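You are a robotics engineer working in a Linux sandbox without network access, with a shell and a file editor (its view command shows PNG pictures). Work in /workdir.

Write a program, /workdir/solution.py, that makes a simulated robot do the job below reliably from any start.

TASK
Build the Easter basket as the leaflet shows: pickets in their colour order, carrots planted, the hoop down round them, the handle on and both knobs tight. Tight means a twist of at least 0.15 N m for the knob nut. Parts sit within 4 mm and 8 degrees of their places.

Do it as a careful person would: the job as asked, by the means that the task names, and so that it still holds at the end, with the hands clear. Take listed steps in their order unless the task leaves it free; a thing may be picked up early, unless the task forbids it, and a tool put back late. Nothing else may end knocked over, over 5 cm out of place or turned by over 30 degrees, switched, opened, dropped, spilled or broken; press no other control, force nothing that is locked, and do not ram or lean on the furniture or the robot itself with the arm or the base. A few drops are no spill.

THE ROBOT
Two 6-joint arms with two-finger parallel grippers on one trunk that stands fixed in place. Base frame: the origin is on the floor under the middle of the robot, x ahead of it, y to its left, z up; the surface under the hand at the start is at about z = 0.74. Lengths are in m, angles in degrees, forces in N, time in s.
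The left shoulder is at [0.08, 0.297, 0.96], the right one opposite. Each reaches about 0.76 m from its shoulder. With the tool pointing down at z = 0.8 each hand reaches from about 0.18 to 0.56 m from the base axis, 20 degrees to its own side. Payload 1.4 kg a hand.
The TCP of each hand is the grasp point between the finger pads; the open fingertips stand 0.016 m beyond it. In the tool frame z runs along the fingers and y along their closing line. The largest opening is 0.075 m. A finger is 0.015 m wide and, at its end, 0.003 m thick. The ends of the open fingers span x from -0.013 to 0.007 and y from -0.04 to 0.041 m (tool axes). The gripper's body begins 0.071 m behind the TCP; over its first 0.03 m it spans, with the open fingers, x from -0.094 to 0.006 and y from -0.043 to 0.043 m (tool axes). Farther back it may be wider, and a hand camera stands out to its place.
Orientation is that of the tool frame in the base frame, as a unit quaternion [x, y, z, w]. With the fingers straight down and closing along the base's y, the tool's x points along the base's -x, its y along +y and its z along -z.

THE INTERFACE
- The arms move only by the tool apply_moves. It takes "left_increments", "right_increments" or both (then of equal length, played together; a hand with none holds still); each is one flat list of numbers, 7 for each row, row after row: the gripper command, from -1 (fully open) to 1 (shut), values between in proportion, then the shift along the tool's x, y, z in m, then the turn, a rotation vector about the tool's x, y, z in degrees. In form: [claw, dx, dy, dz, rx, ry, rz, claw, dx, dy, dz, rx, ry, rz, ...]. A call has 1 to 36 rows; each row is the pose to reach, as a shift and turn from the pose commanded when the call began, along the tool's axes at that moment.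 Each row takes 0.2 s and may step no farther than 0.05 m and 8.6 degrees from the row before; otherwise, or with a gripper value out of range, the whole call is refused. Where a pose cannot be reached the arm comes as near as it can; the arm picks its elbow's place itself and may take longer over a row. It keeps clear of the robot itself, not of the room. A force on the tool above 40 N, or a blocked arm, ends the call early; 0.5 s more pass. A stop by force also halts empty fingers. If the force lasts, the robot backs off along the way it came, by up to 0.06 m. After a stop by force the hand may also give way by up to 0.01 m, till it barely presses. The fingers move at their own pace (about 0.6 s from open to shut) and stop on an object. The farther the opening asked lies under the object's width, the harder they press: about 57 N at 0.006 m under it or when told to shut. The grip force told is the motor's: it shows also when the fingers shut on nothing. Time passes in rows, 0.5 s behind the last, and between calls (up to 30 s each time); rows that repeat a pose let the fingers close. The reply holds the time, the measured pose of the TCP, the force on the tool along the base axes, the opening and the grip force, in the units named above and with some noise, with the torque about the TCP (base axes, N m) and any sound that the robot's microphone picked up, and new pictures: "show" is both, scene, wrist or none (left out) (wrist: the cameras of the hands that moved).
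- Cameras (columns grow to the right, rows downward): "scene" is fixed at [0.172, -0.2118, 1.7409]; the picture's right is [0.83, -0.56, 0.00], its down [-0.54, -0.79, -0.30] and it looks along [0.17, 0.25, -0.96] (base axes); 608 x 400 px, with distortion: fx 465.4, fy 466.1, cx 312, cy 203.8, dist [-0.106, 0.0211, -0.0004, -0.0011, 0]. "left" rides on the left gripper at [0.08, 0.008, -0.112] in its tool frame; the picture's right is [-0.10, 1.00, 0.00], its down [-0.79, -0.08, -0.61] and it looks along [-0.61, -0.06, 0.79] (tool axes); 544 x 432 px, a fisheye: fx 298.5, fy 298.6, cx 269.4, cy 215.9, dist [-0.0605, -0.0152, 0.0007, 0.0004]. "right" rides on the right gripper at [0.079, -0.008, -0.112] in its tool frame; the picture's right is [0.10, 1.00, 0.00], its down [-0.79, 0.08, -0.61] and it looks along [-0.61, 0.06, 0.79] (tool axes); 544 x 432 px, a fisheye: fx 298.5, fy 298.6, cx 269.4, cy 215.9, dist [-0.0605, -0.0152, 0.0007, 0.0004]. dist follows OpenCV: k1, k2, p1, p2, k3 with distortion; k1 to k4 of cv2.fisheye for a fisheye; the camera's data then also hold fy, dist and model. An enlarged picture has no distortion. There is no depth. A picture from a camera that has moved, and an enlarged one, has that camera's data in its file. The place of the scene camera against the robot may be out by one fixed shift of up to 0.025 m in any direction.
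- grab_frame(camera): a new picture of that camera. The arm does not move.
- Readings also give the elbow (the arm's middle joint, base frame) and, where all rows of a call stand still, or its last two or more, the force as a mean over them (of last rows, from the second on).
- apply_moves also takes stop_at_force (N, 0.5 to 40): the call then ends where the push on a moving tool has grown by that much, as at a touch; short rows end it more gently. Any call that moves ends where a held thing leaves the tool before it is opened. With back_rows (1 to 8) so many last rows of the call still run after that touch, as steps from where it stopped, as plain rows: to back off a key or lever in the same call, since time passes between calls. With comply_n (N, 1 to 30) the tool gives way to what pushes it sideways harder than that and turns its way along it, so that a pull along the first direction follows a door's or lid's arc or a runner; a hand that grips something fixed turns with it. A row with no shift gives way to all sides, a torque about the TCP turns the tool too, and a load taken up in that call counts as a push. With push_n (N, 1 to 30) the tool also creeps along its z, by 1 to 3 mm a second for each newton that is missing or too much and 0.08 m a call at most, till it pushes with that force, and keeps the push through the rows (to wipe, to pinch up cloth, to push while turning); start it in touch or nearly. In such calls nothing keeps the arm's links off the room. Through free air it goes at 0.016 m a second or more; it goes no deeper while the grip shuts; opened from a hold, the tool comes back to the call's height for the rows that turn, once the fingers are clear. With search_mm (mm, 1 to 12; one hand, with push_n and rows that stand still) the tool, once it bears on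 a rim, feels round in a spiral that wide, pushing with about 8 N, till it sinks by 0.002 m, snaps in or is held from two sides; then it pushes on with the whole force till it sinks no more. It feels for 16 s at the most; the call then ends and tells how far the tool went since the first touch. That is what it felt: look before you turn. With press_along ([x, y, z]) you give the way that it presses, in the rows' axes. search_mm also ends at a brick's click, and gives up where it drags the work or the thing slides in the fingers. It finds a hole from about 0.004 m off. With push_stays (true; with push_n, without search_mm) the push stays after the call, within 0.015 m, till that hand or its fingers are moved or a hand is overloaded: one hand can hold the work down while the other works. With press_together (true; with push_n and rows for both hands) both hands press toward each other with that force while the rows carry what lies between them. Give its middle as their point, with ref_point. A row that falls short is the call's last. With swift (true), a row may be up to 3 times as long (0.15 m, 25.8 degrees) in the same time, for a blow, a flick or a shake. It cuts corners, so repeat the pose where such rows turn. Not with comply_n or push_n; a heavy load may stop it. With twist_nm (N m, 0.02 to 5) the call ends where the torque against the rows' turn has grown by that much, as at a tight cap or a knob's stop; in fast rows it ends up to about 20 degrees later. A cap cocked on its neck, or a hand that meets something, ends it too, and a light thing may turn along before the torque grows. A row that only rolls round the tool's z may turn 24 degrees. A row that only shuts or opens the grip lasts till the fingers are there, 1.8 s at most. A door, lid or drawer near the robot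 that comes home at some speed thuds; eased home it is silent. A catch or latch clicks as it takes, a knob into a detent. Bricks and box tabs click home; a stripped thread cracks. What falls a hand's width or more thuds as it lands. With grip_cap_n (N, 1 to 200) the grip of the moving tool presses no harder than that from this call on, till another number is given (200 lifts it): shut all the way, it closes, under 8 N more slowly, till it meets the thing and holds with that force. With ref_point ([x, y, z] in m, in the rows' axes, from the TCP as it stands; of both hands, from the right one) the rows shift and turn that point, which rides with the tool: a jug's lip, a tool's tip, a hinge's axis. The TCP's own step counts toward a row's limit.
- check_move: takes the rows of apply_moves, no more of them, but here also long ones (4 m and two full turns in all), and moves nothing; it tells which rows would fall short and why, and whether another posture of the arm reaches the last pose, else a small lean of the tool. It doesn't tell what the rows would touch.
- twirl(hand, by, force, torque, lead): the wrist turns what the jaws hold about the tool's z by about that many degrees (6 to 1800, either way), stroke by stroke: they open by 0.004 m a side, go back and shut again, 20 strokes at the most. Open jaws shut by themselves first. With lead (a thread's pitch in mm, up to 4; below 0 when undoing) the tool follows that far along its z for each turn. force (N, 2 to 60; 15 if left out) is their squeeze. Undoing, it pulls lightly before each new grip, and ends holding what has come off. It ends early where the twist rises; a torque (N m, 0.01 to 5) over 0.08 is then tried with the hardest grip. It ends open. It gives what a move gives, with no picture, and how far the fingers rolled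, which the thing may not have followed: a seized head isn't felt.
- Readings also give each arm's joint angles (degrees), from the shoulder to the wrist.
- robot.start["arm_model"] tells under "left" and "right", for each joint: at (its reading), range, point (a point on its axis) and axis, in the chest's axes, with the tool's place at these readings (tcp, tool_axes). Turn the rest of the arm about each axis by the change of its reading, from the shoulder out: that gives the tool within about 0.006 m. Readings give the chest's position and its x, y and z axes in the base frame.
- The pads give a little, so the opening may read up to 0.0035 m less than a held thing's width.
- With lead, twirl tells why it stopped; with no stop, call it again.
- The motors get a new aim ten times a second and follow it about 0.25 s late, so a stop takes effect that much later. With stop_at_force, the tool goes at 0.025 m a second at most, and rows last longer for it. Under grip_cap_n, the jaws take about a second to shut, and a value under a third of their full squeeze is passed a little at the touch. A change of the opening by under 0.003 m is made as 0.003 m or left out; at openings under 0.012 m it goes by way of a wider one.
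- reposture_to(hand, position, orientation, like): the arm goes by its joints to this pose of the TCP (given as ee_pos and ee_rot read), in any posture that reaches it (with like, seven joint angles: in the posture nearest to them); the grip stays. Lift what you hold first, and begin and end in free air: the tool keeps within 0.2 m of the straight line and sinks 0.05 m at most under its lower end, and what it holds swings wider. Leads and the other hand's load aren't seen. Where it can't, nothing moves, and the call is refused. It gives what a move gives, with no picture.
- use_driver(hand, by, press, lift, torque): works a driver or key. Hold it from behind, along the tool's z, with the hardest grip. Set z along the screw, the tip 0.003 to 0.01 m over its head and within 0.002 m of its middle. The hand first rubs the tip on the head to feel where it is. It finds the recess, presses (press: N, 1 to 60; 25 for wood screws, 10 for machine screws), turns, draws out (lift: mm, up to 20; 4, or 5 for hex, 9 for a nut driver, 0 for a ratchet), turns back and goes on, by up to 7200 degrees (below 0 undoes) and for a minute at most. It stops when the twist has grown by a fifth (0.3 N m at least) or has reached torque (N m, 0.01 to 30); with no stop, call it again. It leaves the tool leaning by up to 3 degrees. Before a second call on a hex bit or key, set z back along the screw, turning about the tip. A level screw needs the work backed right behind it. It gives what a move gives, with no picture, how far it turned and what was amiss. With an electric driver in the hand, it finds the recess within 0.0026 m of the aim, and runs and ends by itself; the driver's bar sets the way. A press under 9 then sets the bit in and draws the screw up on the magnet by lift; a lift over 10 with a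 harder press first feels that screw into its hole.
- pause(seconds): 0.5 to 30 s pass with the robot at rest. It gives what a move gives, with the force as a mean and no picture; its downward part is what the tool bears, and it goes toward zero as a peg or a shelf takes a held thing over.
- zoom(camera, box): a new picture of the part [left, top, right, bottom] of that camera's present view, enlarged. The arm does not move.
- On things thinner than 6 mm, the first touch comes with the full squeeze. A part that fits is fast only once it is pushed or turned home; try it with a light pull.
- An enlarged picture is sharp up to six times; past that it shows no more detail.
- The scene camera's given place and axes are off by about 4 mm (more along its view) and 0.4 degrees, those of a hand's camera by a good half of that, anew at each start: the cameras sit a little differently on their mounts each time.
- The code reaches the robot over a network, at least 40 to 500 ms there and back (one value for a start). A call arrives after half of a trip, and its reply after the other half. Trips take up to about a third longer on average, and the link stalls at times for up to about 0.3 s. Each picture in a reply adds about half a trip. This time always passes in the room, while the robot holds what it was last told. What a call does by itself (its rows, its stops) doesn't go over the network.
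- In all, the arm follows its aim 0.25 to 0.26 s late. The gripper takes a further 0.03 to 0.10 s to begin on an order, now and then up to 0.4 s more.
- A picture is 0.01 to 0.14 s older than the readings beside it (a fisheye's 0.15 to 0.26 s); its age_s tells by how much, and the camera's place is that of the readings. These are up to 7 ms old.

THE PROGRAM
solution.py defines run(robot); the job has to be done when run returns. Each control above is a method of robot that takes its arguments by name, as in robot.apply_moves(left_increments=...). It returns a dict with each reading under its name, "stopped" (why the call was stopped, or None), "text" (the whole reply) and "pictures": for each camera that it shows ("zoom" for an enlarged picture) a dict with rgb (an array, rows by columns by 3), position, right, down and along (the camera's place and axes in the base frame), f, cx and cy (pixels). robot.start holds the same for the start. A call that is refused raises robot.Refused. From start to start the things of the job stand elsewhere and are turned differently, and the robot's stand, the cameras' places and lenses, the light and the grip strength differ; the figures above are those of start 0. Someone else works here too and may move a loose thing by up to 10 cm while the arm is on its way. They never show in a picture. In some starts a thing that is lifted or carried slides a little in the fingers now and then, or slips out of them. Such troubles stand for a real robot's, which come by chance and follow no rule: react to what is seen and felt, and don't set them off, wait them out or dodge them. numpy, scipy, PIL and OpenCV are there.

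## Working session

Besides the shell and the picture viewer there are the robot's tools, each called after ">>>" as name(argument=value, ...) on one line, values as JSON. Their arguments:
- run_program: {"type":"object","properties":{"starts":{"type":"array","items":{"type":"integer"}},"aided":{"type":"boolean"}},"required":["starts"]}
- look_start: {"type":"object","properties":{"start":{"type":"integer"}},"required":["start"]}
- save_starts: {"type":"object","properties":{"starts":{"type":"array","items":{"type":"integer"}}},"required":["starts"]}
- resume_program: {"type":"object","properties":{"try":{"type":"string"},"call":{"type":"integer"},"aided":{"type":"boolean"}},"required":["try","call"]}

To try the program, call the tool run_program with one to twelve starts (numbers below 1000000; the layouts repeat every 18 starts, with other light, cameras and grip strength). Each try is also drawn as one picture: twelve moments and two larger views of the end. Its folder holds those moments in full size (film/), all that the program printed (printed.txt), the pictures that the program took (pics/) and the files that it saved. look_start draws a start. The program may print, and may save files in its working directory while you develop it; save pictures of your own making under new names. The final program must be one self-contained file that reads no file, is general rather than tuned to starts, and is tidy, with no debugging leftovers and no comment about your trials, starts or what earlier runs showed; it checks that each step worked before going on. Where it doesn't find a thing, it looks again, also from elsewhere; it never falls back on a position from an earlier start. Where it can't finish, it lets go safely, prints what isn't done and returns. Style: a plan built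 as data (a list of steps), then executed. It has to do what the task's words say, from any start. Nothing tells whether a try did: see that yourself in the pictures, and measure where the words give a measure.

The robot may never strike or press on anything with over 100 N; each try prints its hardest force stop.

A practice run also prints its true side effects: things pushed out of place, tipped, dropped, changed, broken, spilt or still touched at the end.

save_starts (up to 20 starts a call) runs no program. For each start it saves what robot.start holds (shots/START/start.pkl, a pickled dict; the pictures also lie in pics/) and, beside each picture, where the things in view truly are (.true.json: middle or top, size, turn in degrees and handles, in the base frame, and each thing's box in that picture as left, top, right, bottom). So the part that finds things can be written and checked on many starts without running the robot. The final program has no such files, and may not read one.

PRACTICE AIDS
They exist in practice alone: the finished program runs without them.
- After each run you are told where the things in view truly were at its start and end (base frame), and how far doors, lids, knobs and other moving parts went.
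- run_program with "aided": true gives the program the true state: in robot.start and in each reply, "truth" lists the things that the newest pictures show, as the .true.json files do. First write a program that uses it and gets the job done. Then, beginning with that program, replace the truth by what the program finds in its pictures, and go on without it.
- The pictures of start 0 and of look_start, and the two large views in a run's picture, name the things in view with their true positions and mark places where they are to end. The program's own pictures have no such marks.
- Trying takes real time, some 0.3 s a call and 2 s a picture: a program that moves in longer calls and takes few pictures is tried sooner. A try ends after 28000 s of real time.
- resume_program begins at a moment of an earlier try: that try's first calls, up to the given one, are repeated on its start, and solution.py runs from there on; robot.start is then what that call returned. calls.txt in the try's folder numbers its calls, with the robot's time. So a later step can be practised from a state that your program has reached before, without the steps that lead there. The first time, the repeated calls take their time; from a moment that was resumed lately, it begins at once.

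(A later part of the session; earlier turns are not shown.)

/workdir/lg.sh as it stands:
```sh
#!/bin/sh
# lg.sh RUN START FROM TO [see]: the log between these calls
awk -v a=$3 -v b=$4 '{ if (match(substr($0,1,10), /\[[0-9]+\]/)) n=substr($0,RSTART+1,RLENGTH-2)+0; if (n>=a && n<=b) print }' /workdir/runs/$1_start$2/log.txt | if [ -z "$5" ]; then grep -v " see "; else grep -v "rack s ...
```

```bash
cd /workdir; cat src/j_hands.py
```

```text
PRESS = 10.0
SWAY = doubt(0, (3, 0, 0))
TIGHT_TWIST, JOINT_DRAG, TWIST_PER_DEGREE = 0.15, 0.1, 0.01
TIGHT_READING = 1.5 * TIGHT_TWIST + JOINT_DRAG


class Handler(Finder):
    """Takes things and puts them into their seats."""

    def approach(self, hand, thing, grasp, variant, upright=False):
        """Bring the open fingers round a thing, looking on the way; they lean as it does, or else as its seat does."""
        def tool(back):
            return (thing.upright(grasp.at[2, 3]) if upright else thing.pose()) @ variant @ grasp.at @ at_mm(z=-back)

        self.partner(hand).park()
        hand.travel(tool(grasp.approach), grasp.open)
        self.look(hand, thing.parent, thing)
        if np.linalg.norm(gap(tool(0), hand.pose())[:2]) > 3 * MM:
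            hand.glide(tool(grasp.approach), free=True)
            self.look(hand, thing.parent, thing)
        hand.glide(tool(18), 4 * MM, free=True)
        self.look_closely(hand, thing.parent, thing)
        if thing.askew and hand.room(hand.body(), tool(0), self.cell.hindrances(thing), floor=TABLE - 3 * MM) < 0:
            raise Trouble(f"the {thing.name} lies otherwise than it seemed")
        hand.glide(tool(0), 4 * MM)

    def look_closely(self, hand, host, thing):
        self.look(hand, host, thing, marks=thing.corners() if thing.shape.size < SMALL else None)

    def pinch(self, hand, thing, grasp, variant):
        """Shut the fingers on a thing."""
        self.look_closely(hand, thing.parent, thing)
        tool = thing.pose() @ variant @ grasp.at
        if np.linalg.norm(gap(tool, hand.pose())[:3] * (1, 1, 0.6)) > 1.2 * MM:
            hand.glide(tool, 2 * MM)
        hand.grip(grasp.shut)
        if not hand.holds(grasp):
            raise Trouble(f"the fingers missed the {thing.name}")

    def take(self, hand, thing, grasp, variant):
        try:
            self.approach(hand, thing, grasp, variant)
            self.pinch(hand, thing, grasp, variant)
        except Trouble:
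            grasp.cost += 0.7 * thing.found
            self.withdraw(hand, grasp)
            raise
        self.hold(hand, thing, grasp, variant)

    def hold(self, hand, thing, grasp, variant):
        """The fingers have closed and centred the thing between them; lift it clear."""
        depth, host = thing.depth(), thing.parent
        off = gap(variant @ grasp.at, inverse(thing.pose()) @ hand.pose()) * (1, 0, 1, 0, 1, 0) * (not grasp.rough)
        at = inverse(nudged(grasp.at if thing.kind.round else variant @ grasp.at, off))
        thing.put(hand, at, doubt_at(at, (1, 0.2, 1 + grasp.rough), grasp.wobble))
        hand.grasp, hand.failures, thing.fallen = grasp, 0, False
        if host:
            self.jostle(host)
        clear, extra = at_mm(z=depth + 14) @ hand.pose(), 0.0
        for _ in range(3):
            hand.glide(shift(z=extra) @ clear, 3 * MM)
            missing = clear[2, 3] - hand.pose()[2, 3]
            if missing < 7 * MM:
                break
            extra += missing
        self.look_closely(hand, host, thing)

    def feel_for(self, hand, thing):
        """A thing is still in the fingers, but not as it was: measure it there anew."""
        self.rise(hand)
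        view, before = self.wide_view(hand), thing.at
        for wider in (4, 16):
            thing.put(hand, before, thing.unrest() * wider + doubt(1, 2))
            if self.cell.measure(view, thing):
                break
        else:
            thing.put(hand, before, thing.unrest())
        thing.found = True

    @staticmethod
    def jostle(thing, millimetres=0.7):
        """A touch may have shifted what the thing stands on."""
        while thing.parent:
            thing = thing.parent
        thing.loosen(doubt_at(pose(thing.at[:3, :3]), (millimetres, millimetres, 0), (0, 0, 0.6 * millimetres)))

    def let_go(self, hand, grasp):
        """Open, first just enough for a soft thing to come to rest, and draw the fingers back the way they came."""
        hand.ease()
        if hand.opening < grasp.slack:
            hand.grip(grasp.slack)
        hand.grip(grasp.open)
        hand.glide(hand.raised(hand.pose() @ at_mm(z=-grasp.approach), 0), 5 * MM)

    def withdraw(self, hand, grasp):
        """Let go, if the fingers are round anything at all."""
        if hand.room(hand.body(), hand.pose(), self.cell.cloud(hand)) < 12 * MM or hand.opening < grasp.open:
            self.let_go(hand, grasp)

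    def lower(self, hand, thing, seat, variant):
        """Bring a held thing over its seat and down past every edge on the way."""
        def tool(height, aim=(0, 0, 0)):
            return at_mm(z=height) @ seat.pose() @ at_mm(*aim[:2]) @ about("z", aim[2]) @ variant @ inverse(thing.at)

        def marks(level):
            around = block((-25, 25), (-25, 25), (-12 - 70 * seat.over_post, 25))
            return carry(at_mm(z=level) @ seat.pose(), (seat.marks[:, None] + around).reshape(-1, 3) * MM)

        def watch(level):
            for onlooker in filter(None, (witness, hand)):
                self.look(onlooker, seat.host, thing, marks=marks(level))

        hand.travel(tool(seat.hover))
        self.look(hand, seat.host, thing)
        witness = seat.host and self.call_witness(hand, carry(at_mm(z=seat.levels[-1]) @ seat.pose(), seat.marks * MM),
                                                  carry(tool(0), hand_shape(round(hand.width)).skin))
        for level in seat.levels:
            blocked, drift = [], np.zeros(3)
            while len(blocked) < 21:
                aim, anew = seat.next_aim(blocked), len(blocked) % 3 == 0 or len(blocked) == 1
                hand.glide(tool(level + (13 if anew else 8), aim - drift), 3 * MM)
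                if anew:
                    watch(level)
                hand.glide(tool(level - 8, aim - drift), 4 * MM)
                self.jostle(seat.host)
                if seat.spin:
                    watch(level)
                miss = seat.miss(thing)
                if miss.height < max(level - 3.5, seat.release + 1.5):
                    break
                blocked.append(np.array([miss.x, miss.y, miss.turn]))
                drift += np.clip(blocked[-1] - aim, -1, 1) * (0.4, 0.4, 0.4 * (len(seat.marks) > 1))
                thing.loosen(thing.unrest() / 100)
            else:
                hand.glide(tool(seat.hover), 3 * MM)
                raise Trouble(f"the {thing.name} does not go down")
        for push in (3, 4, 6):
            if not seat.spin:
                hand.glide(tool(seat.release - push * (seat.release == 0)), 2 * MM)
            if seat.miss(thing).height < seat.release + seat.leeway:
                return
            thing.loosen(thing.unrest() / 10)
            watch(seat.release)
        hand.glide(tool(seat.hover), 3 * MM)
        raise Trouble(f"the {thing.name} stops short of its seat")

    def place(self, hand, thing, seat, variant):
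        self.lower(hand, thing, seat, variant)
        if seat.host:
            self.settle(thing, seat, variant)
        else:
            miss = seat.at @ variant @ inverse(thing.pose())
            at = spun(seat.at @ variant, seat.at[:3, 3], yaw_of(miss))
            at[:2, 3] = thing.pose()[:2, 3]
            thing.put(None, at, doubt_at(pose(at[:3, :3]), (5, 5, 0.2), (0.05, 0.05, 3)))
        self.let_go(hand, hand.grasp)
        self.look(hand, seat.host, thing)
        if seat.host and not seat.has(thing):
            raise Lost(thing)

    def screw_on(self, hand, nut, seat, variant):
        """Set a nut on its stud and give it a first turn."""
        self.lower(hand, nut, seat, variant)
        self.settle(nut, seat, at_mm(z=seat.release))
        try:
            self.partner(hand).park()
            self.stroke(hand, nut, seat.spin)
        finally:
            self.let_go(hand, hand.grasp)

    def stroke(self, hand, nut, degrees):
        """Turn a gripped nut, pressing down so that the basket stays put. Returns the turn made and the twist felt."""
        start, done, twist = hand.pose(), 0.0, 0.0
        axis = carry(start, carry(inverse(start), nut.middle()) * (1, 0, 1))
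        while done < degrees and twist < TIGHT_READING:
            free = (nut.seat.miss(nut).height - 1.5) / PITCH * 360
            step = min(degrees - done, max(free, np.clip((TIGHT_READING + 0.03 - twist) / TWIST_PER_DEGREE, 5, 24)))
            angles = np.r_[np.linspace(done, done + step, int(step / 7) + 2)[1:], [done + step] * 2]
            hand.sweep([spun(start, axis, a) for a in angles], press=PRESS)
            done, twist = done + step, hand.moment[2]
            nut.at = nut.at @ at_mm(z=-step / 360 * PITCH)
        nut.loosen(doubt((0, 0, 0.15), 0))
        self.jostle(nut, 2.5)
        return done, twist

    def tighten(self, nut, seat):
        """Screw a nut down stroke by stroke, till it resists with the twist that is asked for."""
        ways = [(*plan_touch(self.cell, nut, nut.kind.grasps, spin), spin) for spin in (165, 135, 105, 75, 45)]
        _, hand, grasp, variant, spin = min(ways, key=lambda way: way[0] + 700 / way[-1])
        if not hand:
            raise Trouble("no way to turn the knob nut")
        try:
            self.approach(hand, nut, grasp, variant)
            for _ in range(int(9 * 360 / spin)):
                self.pinch(hand, nut, grasp, variant)
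                done, twist = self.stroke(hand, nut, spin)
                if twist >= TIGHT_READING:
                    return
                hand.ease()
                hand.grip(grasp.open)
                self.look_closely(hand, seat.host, nut)
                hand.sweep([nut.pose() @ about("z", -a) @ variant @ grasp.at for a in np.r_[np.arange(done - 15, 0, -15), 0, 0]], swift=True)
            raise Trouble("the knob nut does not get tight")
        finally:
            self.withdraw(hand, grasp)

    def overhang(self, picket):
        """How far (mm) the tip of a planted picket may lie outward of upright."""
        place, spread = self.cell.belief.expect(self.base, picket)
        tip = at_mm(z=PICKET_LENGTH)
        sideways = seen_from(tip)[1]
        return (abs((place @ tip)[1, 3]) + 2 * np.sqrt(sideways @ spread @ sideways)) / MM - ROW_Y

    def straighten(self, thing):
        """Set a planted thing upright: a carrot by a light pinch, a picket by a push with the outer one of the open fingers."""
        seat, soft = thing.seat, thing in self.carrots
        _, hand, grasp, variant = plan_touch(self.cell, thing, CARROT_TOP_GRASPS if soft else [g for g in thing.kind.grasps if not g.rough])
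        if hand:
            inward = at_mm(y=-np.sign(seat.at[1, 3]) * ((grasp.open - grasp.width) / 2 + 0.5))
            try:
                self.approach(hand, thing, grasp, variant, upright=True)
                for _ in range(1 + soft):
                    with contextlib.suppress(Stopped):
                        if soft:
                            hand.grip(grasp.shut)
                        hand.glide(seat.pose() @ inward @ variant @ grasp.at, 1.5 * MM)
            finally:
                self.withdraw(hand, grasp)
            self.settle(thing, seat)
            thing.loosen(SWAY)
            self.look_closely(hand, seat.host, thing)

    def stand_up(self, carrot, seat):
        """Straighten a carrot that has tipped in its hole; returns whether it had."""
        tipped = seat.miss(carrot).lean > 3.5 or not seat.has(carrot)
        if tipped:
            self.straighten(carrot)
        return tipped

    def swing_out(self, handle):
        """Hook the foot of the handle that is nearer to the robot, and swing it outward. Returns whether there was room."""
        now, room = handle.pose(), table_room(self.cell, handle)
        end, side = np.where(now[0, :2] > 0, -1, 1)
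        for angle in (24, 18, 12):
            goal = Seat(None, spun(now, carry(now, (-end * POST_X * MM, 0, 0)), end * side * angle), lift=0)
            leading = carry(goal.at, np.linspace((0, -side * 9, 0), (end * 92, -side * 9, 0), 8) * MM)
            moves = room[cell_of(leading)].min() > 6 * MM and plan_moves(self.cell, handle, goal, hooks=handle_hooks(end, side))[1]
            if moves:
                _, hand, hook, variant = moves[0]
                try:
                    self.approach(hand, handle, hook, variant)
                    hand.glide(goal.at @ hook.at @ at_mm(z=3), 4 * MM)
                    handle.put(None, goal.at, 2 * handle.unrest())
                finally:
                    self.withdraw(hand, hook)
                self.look(hand, handle)
                return True
        return False

    def stops(self, thing, goal):
        """Where the thing might be put down on its way, to be taken anew."""
        seats = [seat for seat in self.free_seats(thing) if seat is not goal and seat is not thing.seat]
        room, rng = table_room(self.cell, thing), np.random.default_rng(0)
        for rest in thing.kind.rests[thing in self.pickets + self.carrots:]:
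            poses, left = resting_places(room, thing.kind, rest, 5, range(0, 360, 30))
            seats += [Seat(None, at) for at in rng.permutation(poses[left > 18 * MM])[:60]]
        return seats

    def spare_place(self, thing):
        """Where a thing can be put aside: in its rack, or else nearby on the table, and clear of what has fallen."""
        def drawback(seat):
            fallen = [t for t in self.cell.things if t.fallen and t is not thing]
            apart = [np.linalg.norm((seat.pose()[:3, 3] - t.middle())[:2]) for t in [thing] + fallen]
            return apart[0] - bool(seat.host) + 2 * (seat in self.goals) + 40 * max(0.1 - min(apart[1:], default=1), 0)

        for seat in sorted(self.stops(thing, None), key=drawback):
            if plan_moves(self.cell, thing, seat)[1]:
                return seat
        raise Trouble(f"no room for the {thing.name}")

    def moves_for(self, thing, goal):
        cost, moves = plan_moves(self.cell, thing, goal)
        if cost < 12 + 2 * (thing.parent in self.hands) or moves and thing is self.base:
            return cost, moves
        return plan_moves(self.cell, thing, goal, self.stops(thing, goal))

    def bring(self, thing, goal, finish):
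        """Take the thing and carry it to its goal, by way of stops if need be; `finish` puts it there."""
        for _ in range(8):
            moves = self.moves_for(thing, goal)[1]
            if not moves:
                raise Trouble(f"no way to bring the {thing.name}")
            seat, hand, grasp, variant = moves[thing.parent in self.hands]
            if thing.parent is not hand:
                self.take(hand, thing, grasp, variant)
            elif seat is goal:
                hand.failures += 1
                return finish(hand, thing, seat, variant)
            else:
                seat.failures += 1
                self.place(hand, thing, seat, variant)
                seat.failures -= 1
        raise Trouble(f"the {thing.name} does not get to its place")
```

```bash
cd /workdir; cat src/g_cell.py src/h_plan.py
```

```text
# ---------------------------------------------------------------- looking

class Cell:
    """The robot, its cameras and the things before it."""

    def __init__(self, robot):
        self.robot, self.belief, self.things, self.kinds = robot, Belief(), [], kinds()
        self.hands = {name: Hand(self, name, robot.start) for name in HANDS}
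        self.lenses = {name: Lens(picture) for name, picture in robot.start["pictures"].items()}
        self.balance = {name: table_tone(picture) for name, picture in robot.start["pictures"].items()}
        self.mounts = {name: inverse(told_pose(robot.start, name)) @ self.lenses[name].told for name in HANDS}
        self.cameras = {name: Node(self.belief, self.mounts[name], doubt(2.2, 0.25), self.hands[name]) for name in HANDS}
        self.cameras["scene"] = Node(self.belief, self.lenses["scene"].told, doubt(15, 0.5))
        self.trunk, self.backdrop = self.add("trunk"), self.add("backdrop")
        self.trunk.at, self.trunk.found, self.ground = at_mm(-10, 0, 5), True, np.zeros((0, 2))

    def add(self, kind):
        self.things.append(Thing(self.belief, self.kinds[kind]))
        return self.things[-1]

    def call(self, method, **arguments):
        try:
            reply = getattr(self.robot, method)(**arguments)
        except self.robot.Refused as refusal:
            raise Trouble(f"{method} was refused: {refusal}") from None
        for name, hand in self.hands.items():
            if name + "_force" in reply:
                hand.read(reply)
        return reply

    def riders(self, node):
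        return [thing for thing in self.things if thing.rides_on(node)]

    def scenery(self, without):
        """Surface points of all things, less one and what rides on it."""
        return np.vstack([carry(t.pose(), t.shape.skin) for t in self.things
                          if t.found and t is not without and not t.rides_on(without)])

    def hindrances(self, thing):
        """Surface points of all that is in the way of taking a thing; the fingertips may graze what it has fallen on."""
        return self.scenery(thing) - (0, 0, 3 * MM * thing.askew)

    def cloud(self, hand):
        """Surface points of all that stands in this hand's way."""
        return np.vstack([self.scenery(hand)] + [other.skin() for other in self.hands.values() if other is not hand])

    def note_ground(self, *things):
        """Where a part of the kit has stood is free table; the leaflet stands behind all of that."""
        self.ground = np.vstack([self.ground] + [t.corners()[:, :2] for t in things])
        self.backdrop.at, self.backdrop.found = shift(self.ground[:, 0].max() + 18 * MM, 0, TABLE), True

    def view(self, camera, points=None):
        """A new picture, enlarged on these points of the room if any are given."""
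        if points is None:
            picture = self.call("grab_frame", camera=camera)["pictures"][camera]
        else:
            lens = self.lenses[camera]
            pixels = lens.project(carry(inverse(self.cameras[camera].pose()), points))
            half = np.clip(np.ptp(pixels, axis=0).max() / 2 + 10, 46, 150)
            middle = np.clip((pixels.min(0) + pixels.max(0)) / 2, half, lens.size - half)
            picture = self.call("zoom", camera=camera, box=[int(v) for v in (*middle - half, *middle + half)])["pictures"]["zoom"]
        view = View(camera, picture, self.balance[camera])
        if camera in self.hands:
            self.hands[camera].moved_to(joints_for(camera, view.told @ inverse(self.mounts[camera])))
        return view

    def screens(self, camera, node):
        """The things that may hide a node from a camera at that pose."""
        return [(t.shape, inverse(node.pose() if t.rides_on(node) else camera) @ t.pose(), t.rides_on(node))
                for t in self.things if (t.found or t.rides_on(node)) and t not in (node, self.backdrop)]

    def fit(self, view, node, shape, spread):
        camera = self.cameras[view.camera].pose()
        hands = [(hand_shape(round(h.width)), inverse(camera) @ h.pose(), False) for h in self.hands.values() if h is not node]
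        return track(view, shape, inverse(camera) @ node.pose(), spread + doubt(0.15, 0.1), self.screens(camera, node) + hands)

    def accept(self, view, node, fit):
        """Learn from a fit; but not how a round thing is turned, and hardly how a standing carrot slants or how far
        a small thing in the fingers is from the camera."""
        floor = doubt(0.08, (0.06, 0.06, 1000 if node in self.things and node.kind.round else 0.06))
        if node.name == "carrot" and node.seat:
            floor = floor + doubt_at(at_mm(z=-75), 0.3, (8, 8, 0))
        if node.parent is self.hands.get(view.camera, self) and node.shape.size < SMALL:
            sight = unit(inverse(fit.place)[:3, 3])
            vague = np.array([np.r_[sight * 15 * MM, 0, 0, 0], np.r_[0, 0, 0, np.cross(sight, (0, 0, 10 * DEG))]])
            floor = floor + vague.T @ vague
        soften = np.linalg.inv(np.eye(6) + fit.information @ floor)
        self.belief.learn(self.cameras[view.camera], node, fit.place, soften @ fit.information, soften @ fit.pull)

    def measure(self, view, thing):
        """Learn a thing's pose from a view. False if it is not about where it is believed, None if it is out of sight."""
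        expected, spread = self.belief.expect(self.cameras[view.camera], thing)
        fit = self.fit(view, thing, thing.shape, spread)
        if fit.count < (15 if fit.seen > 0.1 else 40) or np.trace(spread[:3, :3]) > (thing.shape.size / 2) ** 2:
            return None
        if fit.share < 0.85:
            wider = self.fit(view, thing, thing.shape, spread + thing.unrest())
            fit = wider if wider.share > fit.share + 0.06 and wider.count > 0.6 * fit.count else fit
        on_posts = thing.seat is not None and thing.shape.size > SMALL
        if fit.fair < 0.7 - 0.12 * min(thing.false_alarms + on_posts, 2):
            votes = [self.measure(view, rider) for rider in self.riders(thing) if rider.found]
            return None if votes.count(True) > votes.count(False) + 1 else False
        if fit.share < 0.45:
            return None
        if fit.surprise(expected, spread + doubt(0.15, 0.1), thing.unrest()) > 14:
            in_other_hand = isinstance(thing.parent, Arm) and thing.parent.name != view.camera
            if fit.count < (100 if on_posts else 35) or in_other_hand and fit.share < 0.92:
                return None
            thing.loosen(thing.unrest())
        self.accept(view, thing, fit)
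        return True

    def measure_fingers(self, view):
        hand = self.hands[view.camera]
        fit = self.fit(view, hand, hand_shape(round(hand.width)), self.belief.expect(self.cameras[view.camera], hand)[1])
        if fit.share > 0.7:
            self.accept(view, hand, fit)

    def overlaps(self, thing):
        """Whether the thing is believed to be where another one is."""
        def apart(a, b):
            return Body([(a.shape, np.eye(4))]).clearance(a.pose(), carry(b.pose(), b.shape.skin), floor=0)

        return any(min(apart(thing, t), apart(t, thing)) < -4.5 * MM
                   or t.kind is thing.kind and np.linalg.norm(t.middle() - thing.middle()) < 12 * MM for t in self.things
                   if t.found and t not in (thing, thing.parent, self.backdrop, self.trunk) and not t.rides_on(thing))

    def covered(self, view, thing, counts):
        """The pixels of a view that show such solids of other things as count."""
        mask, back = np.zeros(view.size[::-1], np.uint8), inverse(self.cameras[view.camera].pose())
        for other in self.things:
            for solid in other.shape.solids if other.found and other not in (thing, self.backdrop, self.trunk) else ():
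                corners = carry(other.pose(), solid.corners)
                if counts(solid.paint, corners) and view.shows(carry(back, corners)).any():
                    cv2.fillConvexPoly(mask, cv2.convexHull(np.rint(view.project(carry(back, corners))).astype(np.int32)), 1)
        return mask

    def unexplained(self, view, thing, paint):
        """How much of a paint of the thing each pixel shows, but for that of other things."""
        return view.painted(paint) * (1 - self.covered(view, thing, lambda other, _: other == paint))

    def votes(self, view, thing):
        """For each paint of the thing, each pixel's vote in a poll."""
        hidden = self.covered(view, thing, lambda _, corners: corners[:, 2].max() > TABLE + 25 * MM)
        shown = np.array([self.unexplained(view, thing, paint) for paint in thing.kind.paints])
        return shown - 0.8 * (1 - shown) * (1 - np.maximum(hidden, view.painted("finger")))

    def floor(self, without):
        """For each cell of AREA, the height above which a thing may show."""
        floor = np.where(AREA[..., 0] < self.backdrop.at[0, 3] - 8 * MM, TABLE, np.inf)
        points = self.scenery(without)
        points = points[points[:, 2] < TABLE + 20 * MM]
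        np.maximum.at(floor, cell_of(points), points[:, 2])
        return cv2.erode(cv2.dilate(floor, np.ones((3, 3))), np.ones((5, 5))) - 2 * MM

    def spot(self, view, thing, allowed, rests, seats=()):
        """Look for a thing all over a view: on the table, and in these seats or part of the way into them."""
        def suppose(seat, at):
            if seat:
                thing.put(seat.host, at, doubt((0.4, 0.4, 3 if at[2, 3] > seat.at[2, 3] else 0), 0))
                thing.loosen(thing.unrest())
            else:
                thing.put(None, at, doubt_at(pose(at[:3, :3]), (60, 60, 0.2), (0.05, 0.05, 30)))
            thing.seat = seat
            return self.belief.expect(camera, thing)

        camera, best, before = self.cameras[view.camera], (0.74, None), thing.pose()
        paint = self.unexplained(view, thing, thing.kind.paint)
        guesses = [(None, max(at @ thing.kind.variants, key=lambda turned: (turned * before)[:3, :3].sum()))
                   for at in likely_poses(view, camera.pose(), paint, thing.kind, rests, allowed)]
        guesses += [(seat, seat.at @ at_mm(z=z)) for seat in seats if seat.host.found for z in np.arange(0, max(seat.levels) + 1, 6)]
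        for seat, at in guesses:
            expected, spread = suppose(seat, at)
            fit = self.fit(view, thing, thing.shape, spread if seat else doubt_at(pose(at[:3, :3]), (4, 4, 6), (1.5, 1.5, 4)))
            merit = fit.share * min(1, 0.5 + fit.seen) + 0.04 * bool(seat) - 0.02 * bool(seat and at[2, 3] > seat.at[2, 3])
            if (fit.count >= 25 and merit > best[0] and not self.overlaps(thing)
                    and fit.surprise(expected, spread, doubt(100, 30)) < 30):
                best = merit, fit, seat, at
        thing.put(None, before, np.zeros((6, 6)))
        if best[1]:
            suppose(*best[2:])
            self.accept(view, thing, best[1])
            thing.found = True
        return thing.found


# ---------------------------------------------------------------- choosing hands, grasps and stops on the way

Miss = collections.namedtuple("Miss", "x y height lean turn")


class Seat:
    """A pose in a host (None: the room) to which a thing is lowered.

    `levels` are the heights above it (mm) at which the thing passes an edge, `release` the one at which it is let go,
    `marks` the points of the thing that must meet their holes or posts, `over_post` whether they meet posts,
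    `spin` the degrees by which the thing is then turned clockwise, and `lift` how high above all edges it comes.
    """

    def __init__(self, host, at, levels=(), release=0.0, marks=((0, 0, 0),), over_post=False, spin=0, kind=None, lift=16):
        self.host, self.at, self.levels, self.release = host, at, levels, release
        self.marks, self.over_post, self.spin, self.kind = np.array(marks, float), over_post, spin, kind
        self.lift, self.hover = lift, max(levels, default=0) + lift
        self.leeway, self.failures = 3.3 if host and not release else 6.5, 0

    def pose(self):
        return self.host.pose() @ self.at if self.host else self.at

    def miss(self, thing):
        """How far the thing is off, in mm and degrees."""
        off = inverse(self.pose()) @ thing.pose()
        turned = wrapped(yaw_of(off), 360 / len(thing.kind.variants)) * (not thing.kind.round)
        return Miss(*off[:3, 3] / MM, lean_of(off), turned)

    def has(self, thing):
        miss, off = self.miss(thing), np.linalg.norm(thing.middle() - carry(self.pose(), thing.shape.middle))
        return thing.seat is self and np.linalg.norm(miss[:3]) < 3.5 and off < 4 * MM and np.hypot(miss.lean, miss.turn) < 7.5

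    def next_aim(self, blocked):
        """The offset (x, y, turn) at which the thing will likeliest go in, given those at which it did not."""
        def near(a, b):
            d = (a[:, None] - b)[..., None]
            x, y, _ = self.marks.T * DEG
            return np.hypot(d[..., 0, :] - d[..., 2, :] * y, d[..., 1, :] + d[..., 2, :] * x).max(-1) < 0.6

        if not blocked:
            return np.zeros(3)
        offsets = np.random.default_rng(0).normal(size=(900, 3)) * (1, 1, 0.4 * (len(self.marks) > 1))
        offsets *= 0.6 + 0.04 * len(blocked)
        return offsets[np.argmax(near(offsets, offsets) @ 0.25 ** near(offsets, np.array(blocked)).sum(1))]


@functools.lru_cache(maxsize=None)
def hand_corners(opening):
    """The points of the hand that may be its lowest, one to a column."""
    fingers = [(x, opening / 2 + y, z) for x, y, z in ((6, 2.8, 16), (-3, 2.8, 16), (-21, 5, -4))]
    body = [(-96, 43, -47), (6, 43, -60), (104, 24, -114), (-82, 27, -205)]
    return np.array([(x * MM, y * side * MM, z * MM, 1) for side in (-1, 1) for x, y, z in fingers + body]).T


def reach_costs(hand, seats, grasps, variants, margin=2.5, floor=TABLE - 0.5 * MM):
    """How ill each grasp suits the arm at each seat, in each of the thing's equal turns; infinite if not at all."""
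    poses = np.array([at_mm(z=seat.release) @ seat.pose() for seat in seats])
    tools = poses[:, None, None] @ (variants @ np.array([g.at for g in grasps])[:, None])
    above = np.array([at_mm(z=seat.hover - seat.release) for seat in seats])[:, None, None] @ tools
    behind = tools @ np.array([at_mm(z=-g.approach) for g in grasps])[:, None]
    slack = np.min([hand.slack(t) for t in (tools, above, behind)], 0)
    cost = np.array([g.cost for g in grasps])[:, None] + (2.5, 6) @ np.exp(-np.maximum(slack, 0)[..., None, :] / ((6,), (2.5,)))
    lowest = (tools[..., 2, :] @ np.array([hand_corners(g.open) for g in grasps])).min(-1)
    cost = np.where((slack > margin) & (lowest > floor), cost, np.inf)
    for k, seat in enumerate(seats):
        if seat.spin:
            cost[k] = np.max([np.roll(cost[k], n, -1) for n in range(seat.spin * len(variants) // 360 + 1)], 0)
    return cost


def narrowness(room_of, cloud, place, seat, grasp, variant):
    """How ill the nearness of the cloud suits a hand that comes to a thing at a place, turns it there and goes."""
    tool = place @ variant @ grasp.at
    room = room_of(open_hand(round(grasp.width)), tool, cloud, 10 * MM, floor=-1)
    for near in (tool, tool @ at_mm(z=-grasp.approach / 2), tool @ at_mm(z=-grasp.approach),
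                 *(at_mm(z=h) @ tool for h in np.arange(seat.hover - seat.release, 0, -20)),
                 *(place @ about("z", -a) @ variant @ grasp.at for a in range(seat.spin, 0, -15))):
        room = min(room, room_of(open_hand(round(grasp.open)), near, cloud, 10 * MM, floor=-1))
        if room < 1.5 * MM:
            return np.inf
    return 5 * (1 - room / (10 * MM)) ** 2


def crowding(cell, hand, thing, seat, grasp, variant, cloud):
    """How ill a grasp suits the surroundings of a seat: how near it comes to them, and how much they hide."""
    place = at_mm(z=seat.release) @ seat.pose()
    riders = [carry(place @ inverse(thing.pose()) @ t.pose(), t.shape.skin) for t in cell.riders(thing)]
    cost = narrowness(hand.room, np.vstack([cloud, *riders]), place, seat, grasp, variant)
    if cost == np.inf:
        return cost
    camera = at_mm(z=8) @ place @ variant @ grasp.at @ cell.mounts[hand.name]
    screens = [screen for screen in cell.screens(camera, thing) if not screen[2]]
    outline = Outline(cell.lenses[hand.name], thing.shape, inverse(camera) @ at_mm(z=8) @ place, screens, 1)
    return cost + 6 * max(0.85 - outline.count / max(outline.whole, 1), 0)


@functools.lru_cache(maxsize=None)
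def open_hand(opening):
    return Body([(hand_shape(opening), np.eye(4))])


def plan_moves(cell, thing, goal, stops=(), hooks=()):
    """The cheapest way to get a thing to its goal: its cost, and (seat, hand, grasp, variant) for each take and put."""
    hands, laden = list(cell.hands.values()), bool(cell.riders(thing))
    grasps = hooks or [grasp for grasp in thing.kind.grasps if not (laden and grasp.rough)]
    variants = thing.kind.variants[:1 if laden or hooks else None]
    seats = [Seat(None, thing.pose(), [thing.depth()], lift=goal.lift), goal, *stops]
    costs = np.stack([reach_costs(hand, seats, grasps, variants) for hand in hands], 1)
    if thing.parent in hands:
        grasps.append(copy.copy(thing.parent.grasp))
        grasps[-1].at, grasps[-1].cost = inverse(thing.at), 0.0
        held = [reach_costs(hand, seats, grasps[-1:], variants, 0 if hand is thing.parent else np.inf, TABLE - 4 * MM)
                for hand in hands]
        costs = np.concatenate([costs, np.stack(held, 1)], 2)
        costs[0] = np.inf
        costs[0, hands.index(thing.parent), -1, 0] = 0
        costs[1, :, -1] += 5 * thing.parent.failures
    costs[1] += np.array([3.0 * bool(g.rough and goal.host) for g in grasps])[:, None]
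    costs[2:] += np.array([2.0 * bool(seat.kind) + 5 * seat.failures for seat in stops]).reshape(-1, 1, 1, 1)
    checked, cloud = costs == 0, cell.hindrances(thing)
    for distrust in np.linspace(0.2, 20, 2500):
        hoped = costs + distrust * ~checked
        best = hoped.min(-1).reshape(len(seats), -1)
        to_go = np.where(np.arange(len(seats)) == 1, 0, np.inf)
        for _ in range(4):
            holding = (best + to_go[:, None]).min(0)
            to_go[2:] = (best[2:] + holding).min(1) + 7
        total, here, moves = (best[0] + holding).min(), 0, []
        if not np.isfinite(total):
            break
        while here != 1 and len(moves) < 10:
            way = (best[here] + holding).argmin()
            there = (best[:, way] + to_go).argmin()
            moves += [(s, *divmod(way, len(grasps))) for s in (here, there)]
            here = there
        moves = [(*move, hoped[move].argmin()) for move in moves]
        if all(checked[move] for move in moves):
            return total, [(seats[s], hands[h], grasps[g], variants[v]) for s, h, g, v in moves]
        for s, h, g, v in {move for move in moves if not checked[move]}:
            costs[s, h, g, v] += crowding(cell, hands[h], thing, seats[s], grasps[g], variants[v], cloud)
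            checked[s, h, g, v] = True
    return np.inf, []


def plan_touch(cell, thing, grasps, spin=0):
    """The best way to work on a thing that stays in its seat: the cost, the hand, the grasp and the variant."""
    hands, variants, cloud = list(cell.hands.values()), thing.kind.variants, cell.scenery(thing)
    seat, best = Seat(thing.seat.host, thing.seat.at, spin=spin), (np.inf, None, None, None)
    costs = np.array([reach_costs(hand, [seat], grasps, variants)[0] for hand in hands])
    for h, g, v in zip(*np.unravel_index(np.argsort(costs, None), costs.shape)):
        if costs[h, g, v] < best[0]:
            cost = costs[h, g, v] + crowding(cell, hands[h], thing, seat, grasps[g], variants[v], cloud)
            if cost < best[0] and not spin:
                cost += narrowness(hands[h].room, cloud, thing.upright(grasps[g].at[2, 3]), seat, grasps[g], variants[v])
            best = min(best, (cost, hands[h], grasps[g], variants[v]), key=lambda way: way[0])
    return best


def table_room(cell, without):
    """For each cell of AREA, how far it is from all things but one, and from unknown table."""
    def filled(points):
        image = np.zeros(AREA.shape[:2], np.uint8)
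        return cv2.fillConvexPoly(image, cv2.convexHull(np.stack(cell_of(points)[::-1], -1).astype(np.int32)), 1)

    free = cv2.dilate(filled(cell.ground), np.ones((9, 9), np.uint8))
    for thing in cell.things:
        if thing.found and thing.parent is None and thing not in (without, cell.trunk, cell.backdrop):
            free[filled(thing.corners()) > 0] = 0
    return cv2.distanceTransform(free, cv2.DIST_L2, 5) * GRID


def resting_places(room, kind, rest, stride, turns):
    """Poses all over the table in which a thing could rest, and the room that each leaves round it."""
    footprint = np.unique(np.rint(carry(rest, kind.shape.skin)[:, :2] / (2 * GRID)), axis=0) * 2 * GRID
    spots = AREA[::stride, ::stride][room[::stride, ::stride] > 0]
    poses = [lying(x, y, yaw) @ rest for yaw in turns for x, y in spots]
    left = [room[cell_of(spots[:, None] + footprint @ about("z", yaw)[:2, :2].T)].min(1) for yaw in turns]
    return np.array(poses), np.concatenate(left)
```

```bash
cd /workdir; ./lg.sh 065 1034 20 72 | head -110; cat runs/065_start1034/printed.txt | head -20
```

```text
[20] t51 r grip 24 F [1.3 -0.9 0.6] w 24.6 0.0
[21] t55 r travel [0.471 -0.075 0.921] err [1.5 -2.4 -0.2 -0.2 -0.3 0.3] F [-6.9 -4.7 -3.4] w 24.6 0.1
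[23] t57 r glide z180.7 err [-0.3 -0.1 -0. -0.1 -0.1 -0.] F [-0.6 -0.6 -0.9] w 24.6 0.0
[25] t60 r glide z141.9 err [0.2 -0.5 -1.4 0.1 0.1 0.1] F [0.8 0.5 1.5] w 24.6 0.0
[27] t63 r glide z124.2 err [0.4 1.4 -0.1 -0.1 -0.1 0.1] F [-0.2 0.4 1.3] w 24.6 0.1
[29] t65 r glide z124.2 err [0. 0. 1.1 -0.1 0.1 -0.1] F [-1.9 0.1 -0.1] w 24.6 0.2
[30] t66 r grip 0 F [-2.7 -0.1 -0.4] w 9.6 59.4
[31] t68 r glide z139.9 err [-1.2 -0.6 -3.5 0.3 0.4 0.1] F [0.9 -0.3 -4.4] w 9.6 59.3
== LOWER right base None [0.384 -0.028 0.74]
[33] t75 r travel [0.383 -0.106 0.881] err [4.2 -0.4 17. -0.3 -1. 0.5] F [2.9 0.7 11.4] w 9.6 59.6
[35] t81 r glide z121.8 err [30.3 3.3 30.2 -1.7 -7.2 1.] F [3.3 -2. 12.7] w 9.6 58.2
[38] t89 r glide z118.1 err [30.7 -0.6 35.3 -1.6 -7.8 3.] F [3.8 -1.6 8.9] w 9.6 58.8
[40] t95 r glide z111.3 err [31.6 -2.8 36.7 -0.7 -8.6 5.1] F [1.4 -4.2 9.5] w 9.9 59.2
[42] t99 r glide z142.9 err [11.1 2. 13.1 -0.4 -2.9 3.8] F [1.6 -2. 2.7] w 9.9 59.1
Trying again: the base stops short of its seat.
CHECKPOINT 42 fitted 0 real 119
== LOWER right base None [0.372 -0.04 0.74]
[43] t107 r travel [0.395 -0.121 0.883] err [9.2 11.7 13.9 -1.9 -2.7 3.4] F [1.6 3.3 -0.6] w 9.9 59.2
[45] t112 r glide z123.5 err [16.6 8.2 25.4 -0.7 -4.2 4.6] F [-1. -3.2 4.4] w 9.6 59.3
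[47] t117 r glide z123.1 err [15.4 8.6 26.2 -0.9 -4.1 6.1] F [0.2 -0.6 6.] w 9.9 58.7
[49] t122 r glide z120.8 err [16. 9.9 28.4 -0.4 -4.7 7.] F [0.6 -0.8 7.6] w 9.9 59.3
[51] t125 r glide z144.6 err [7.6 8.9 10.2 -0.9 -1.3 3.8] F [-0.6 -1.4 -2.8] w 9.6 59.2
Trying again: the base stops short of its seat.
CHECKPOINT 51 fitted 0 real 151
== LOWER right base None [0.372 -0.04 0.74]
[52] t132 r travel [0.388 -0.115 0.885] err [7.3 8.8 10. -0.9 -1.4 3.6] F [-0.4 0.8 2.3] w 9.6 59.0
[54] t138 r glide z118.3 err [15. 4.2 30.4 0.1 -5.3 5.] F [-0.3 -0.7 6.4] w 9.9 59.1
Trying again: out of reach.
CHECKPOINT 55 fitted 0 real 168
== LOWER right base None [0.396 -0.028 0.74]
[56] t151 r travel [0.461 -0.068 0.876] err [4.2 7.8 20.3 -0.4 -3. 2.8] F [0.7 -0.1 3.1] w 9.9 59.1
[58] t157 r glide z117.5 err [10.5 5.2 33.1 -0.5 -6. 5.] F [1.2 -0.4 5.1] w 9.9 59.2
Trying again: out of reach.
CHECKPOINT 59 fitted 0 real 188
== LOWER right base None [0.444 0.032 0.74]
[60] t170 r travel [0.499 0.085 0.875] err [-2.1 2.2 -3.3 -0.6 0.5 -0.1] F [-0.8 -1.3 0.5] w 9.9 58.9
[62] t174 r glide z116.5 err [3. 1.6 13. -0.2 -0.9 0.1] F [-0.6 -0.7 2.9] w 9.9 58.8
[64] t177 r glide z115.3 err [3.3 0.7 17.3 -0.1 -1.5 0.3] F [0.4 -0.5 5.1] w 9.9 59.5
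[66] t180 r glide z113.3 err [4.3 0.1 20.4 0.1 -2.1 0.6] F [0.5 -1.3 5.4] w 9.9 58.9
[68] t182 r glide z135.2 err [-1.2 -1.7 -5.5 0.1 0.5 1.2] F [2.7 2.5 -7.] w 9.6 59.2
Trying again: the base stops short of its seat.
CHECKPOINT 68 fitted 0 real 215
== LOWER right base None [0.444 0.032 0.74]
[69] t190 r travel [0.499 0.085 0.875] err [-1. -0.6 -4.6 -0. 0.7 0.5] F [-1.3 -0.6 -4.5] w 9.6 58.1
[71] t193 r glide z116.5 err [2.3 0.4 9. 0.2 -0.9 0.9] F [-2.7 0. -0.4] w 9.6 59.1
 miss [2.6 1.6 5.6 1.3 -0.3]
fitted 0 calls 76 real 235 busy 180
```

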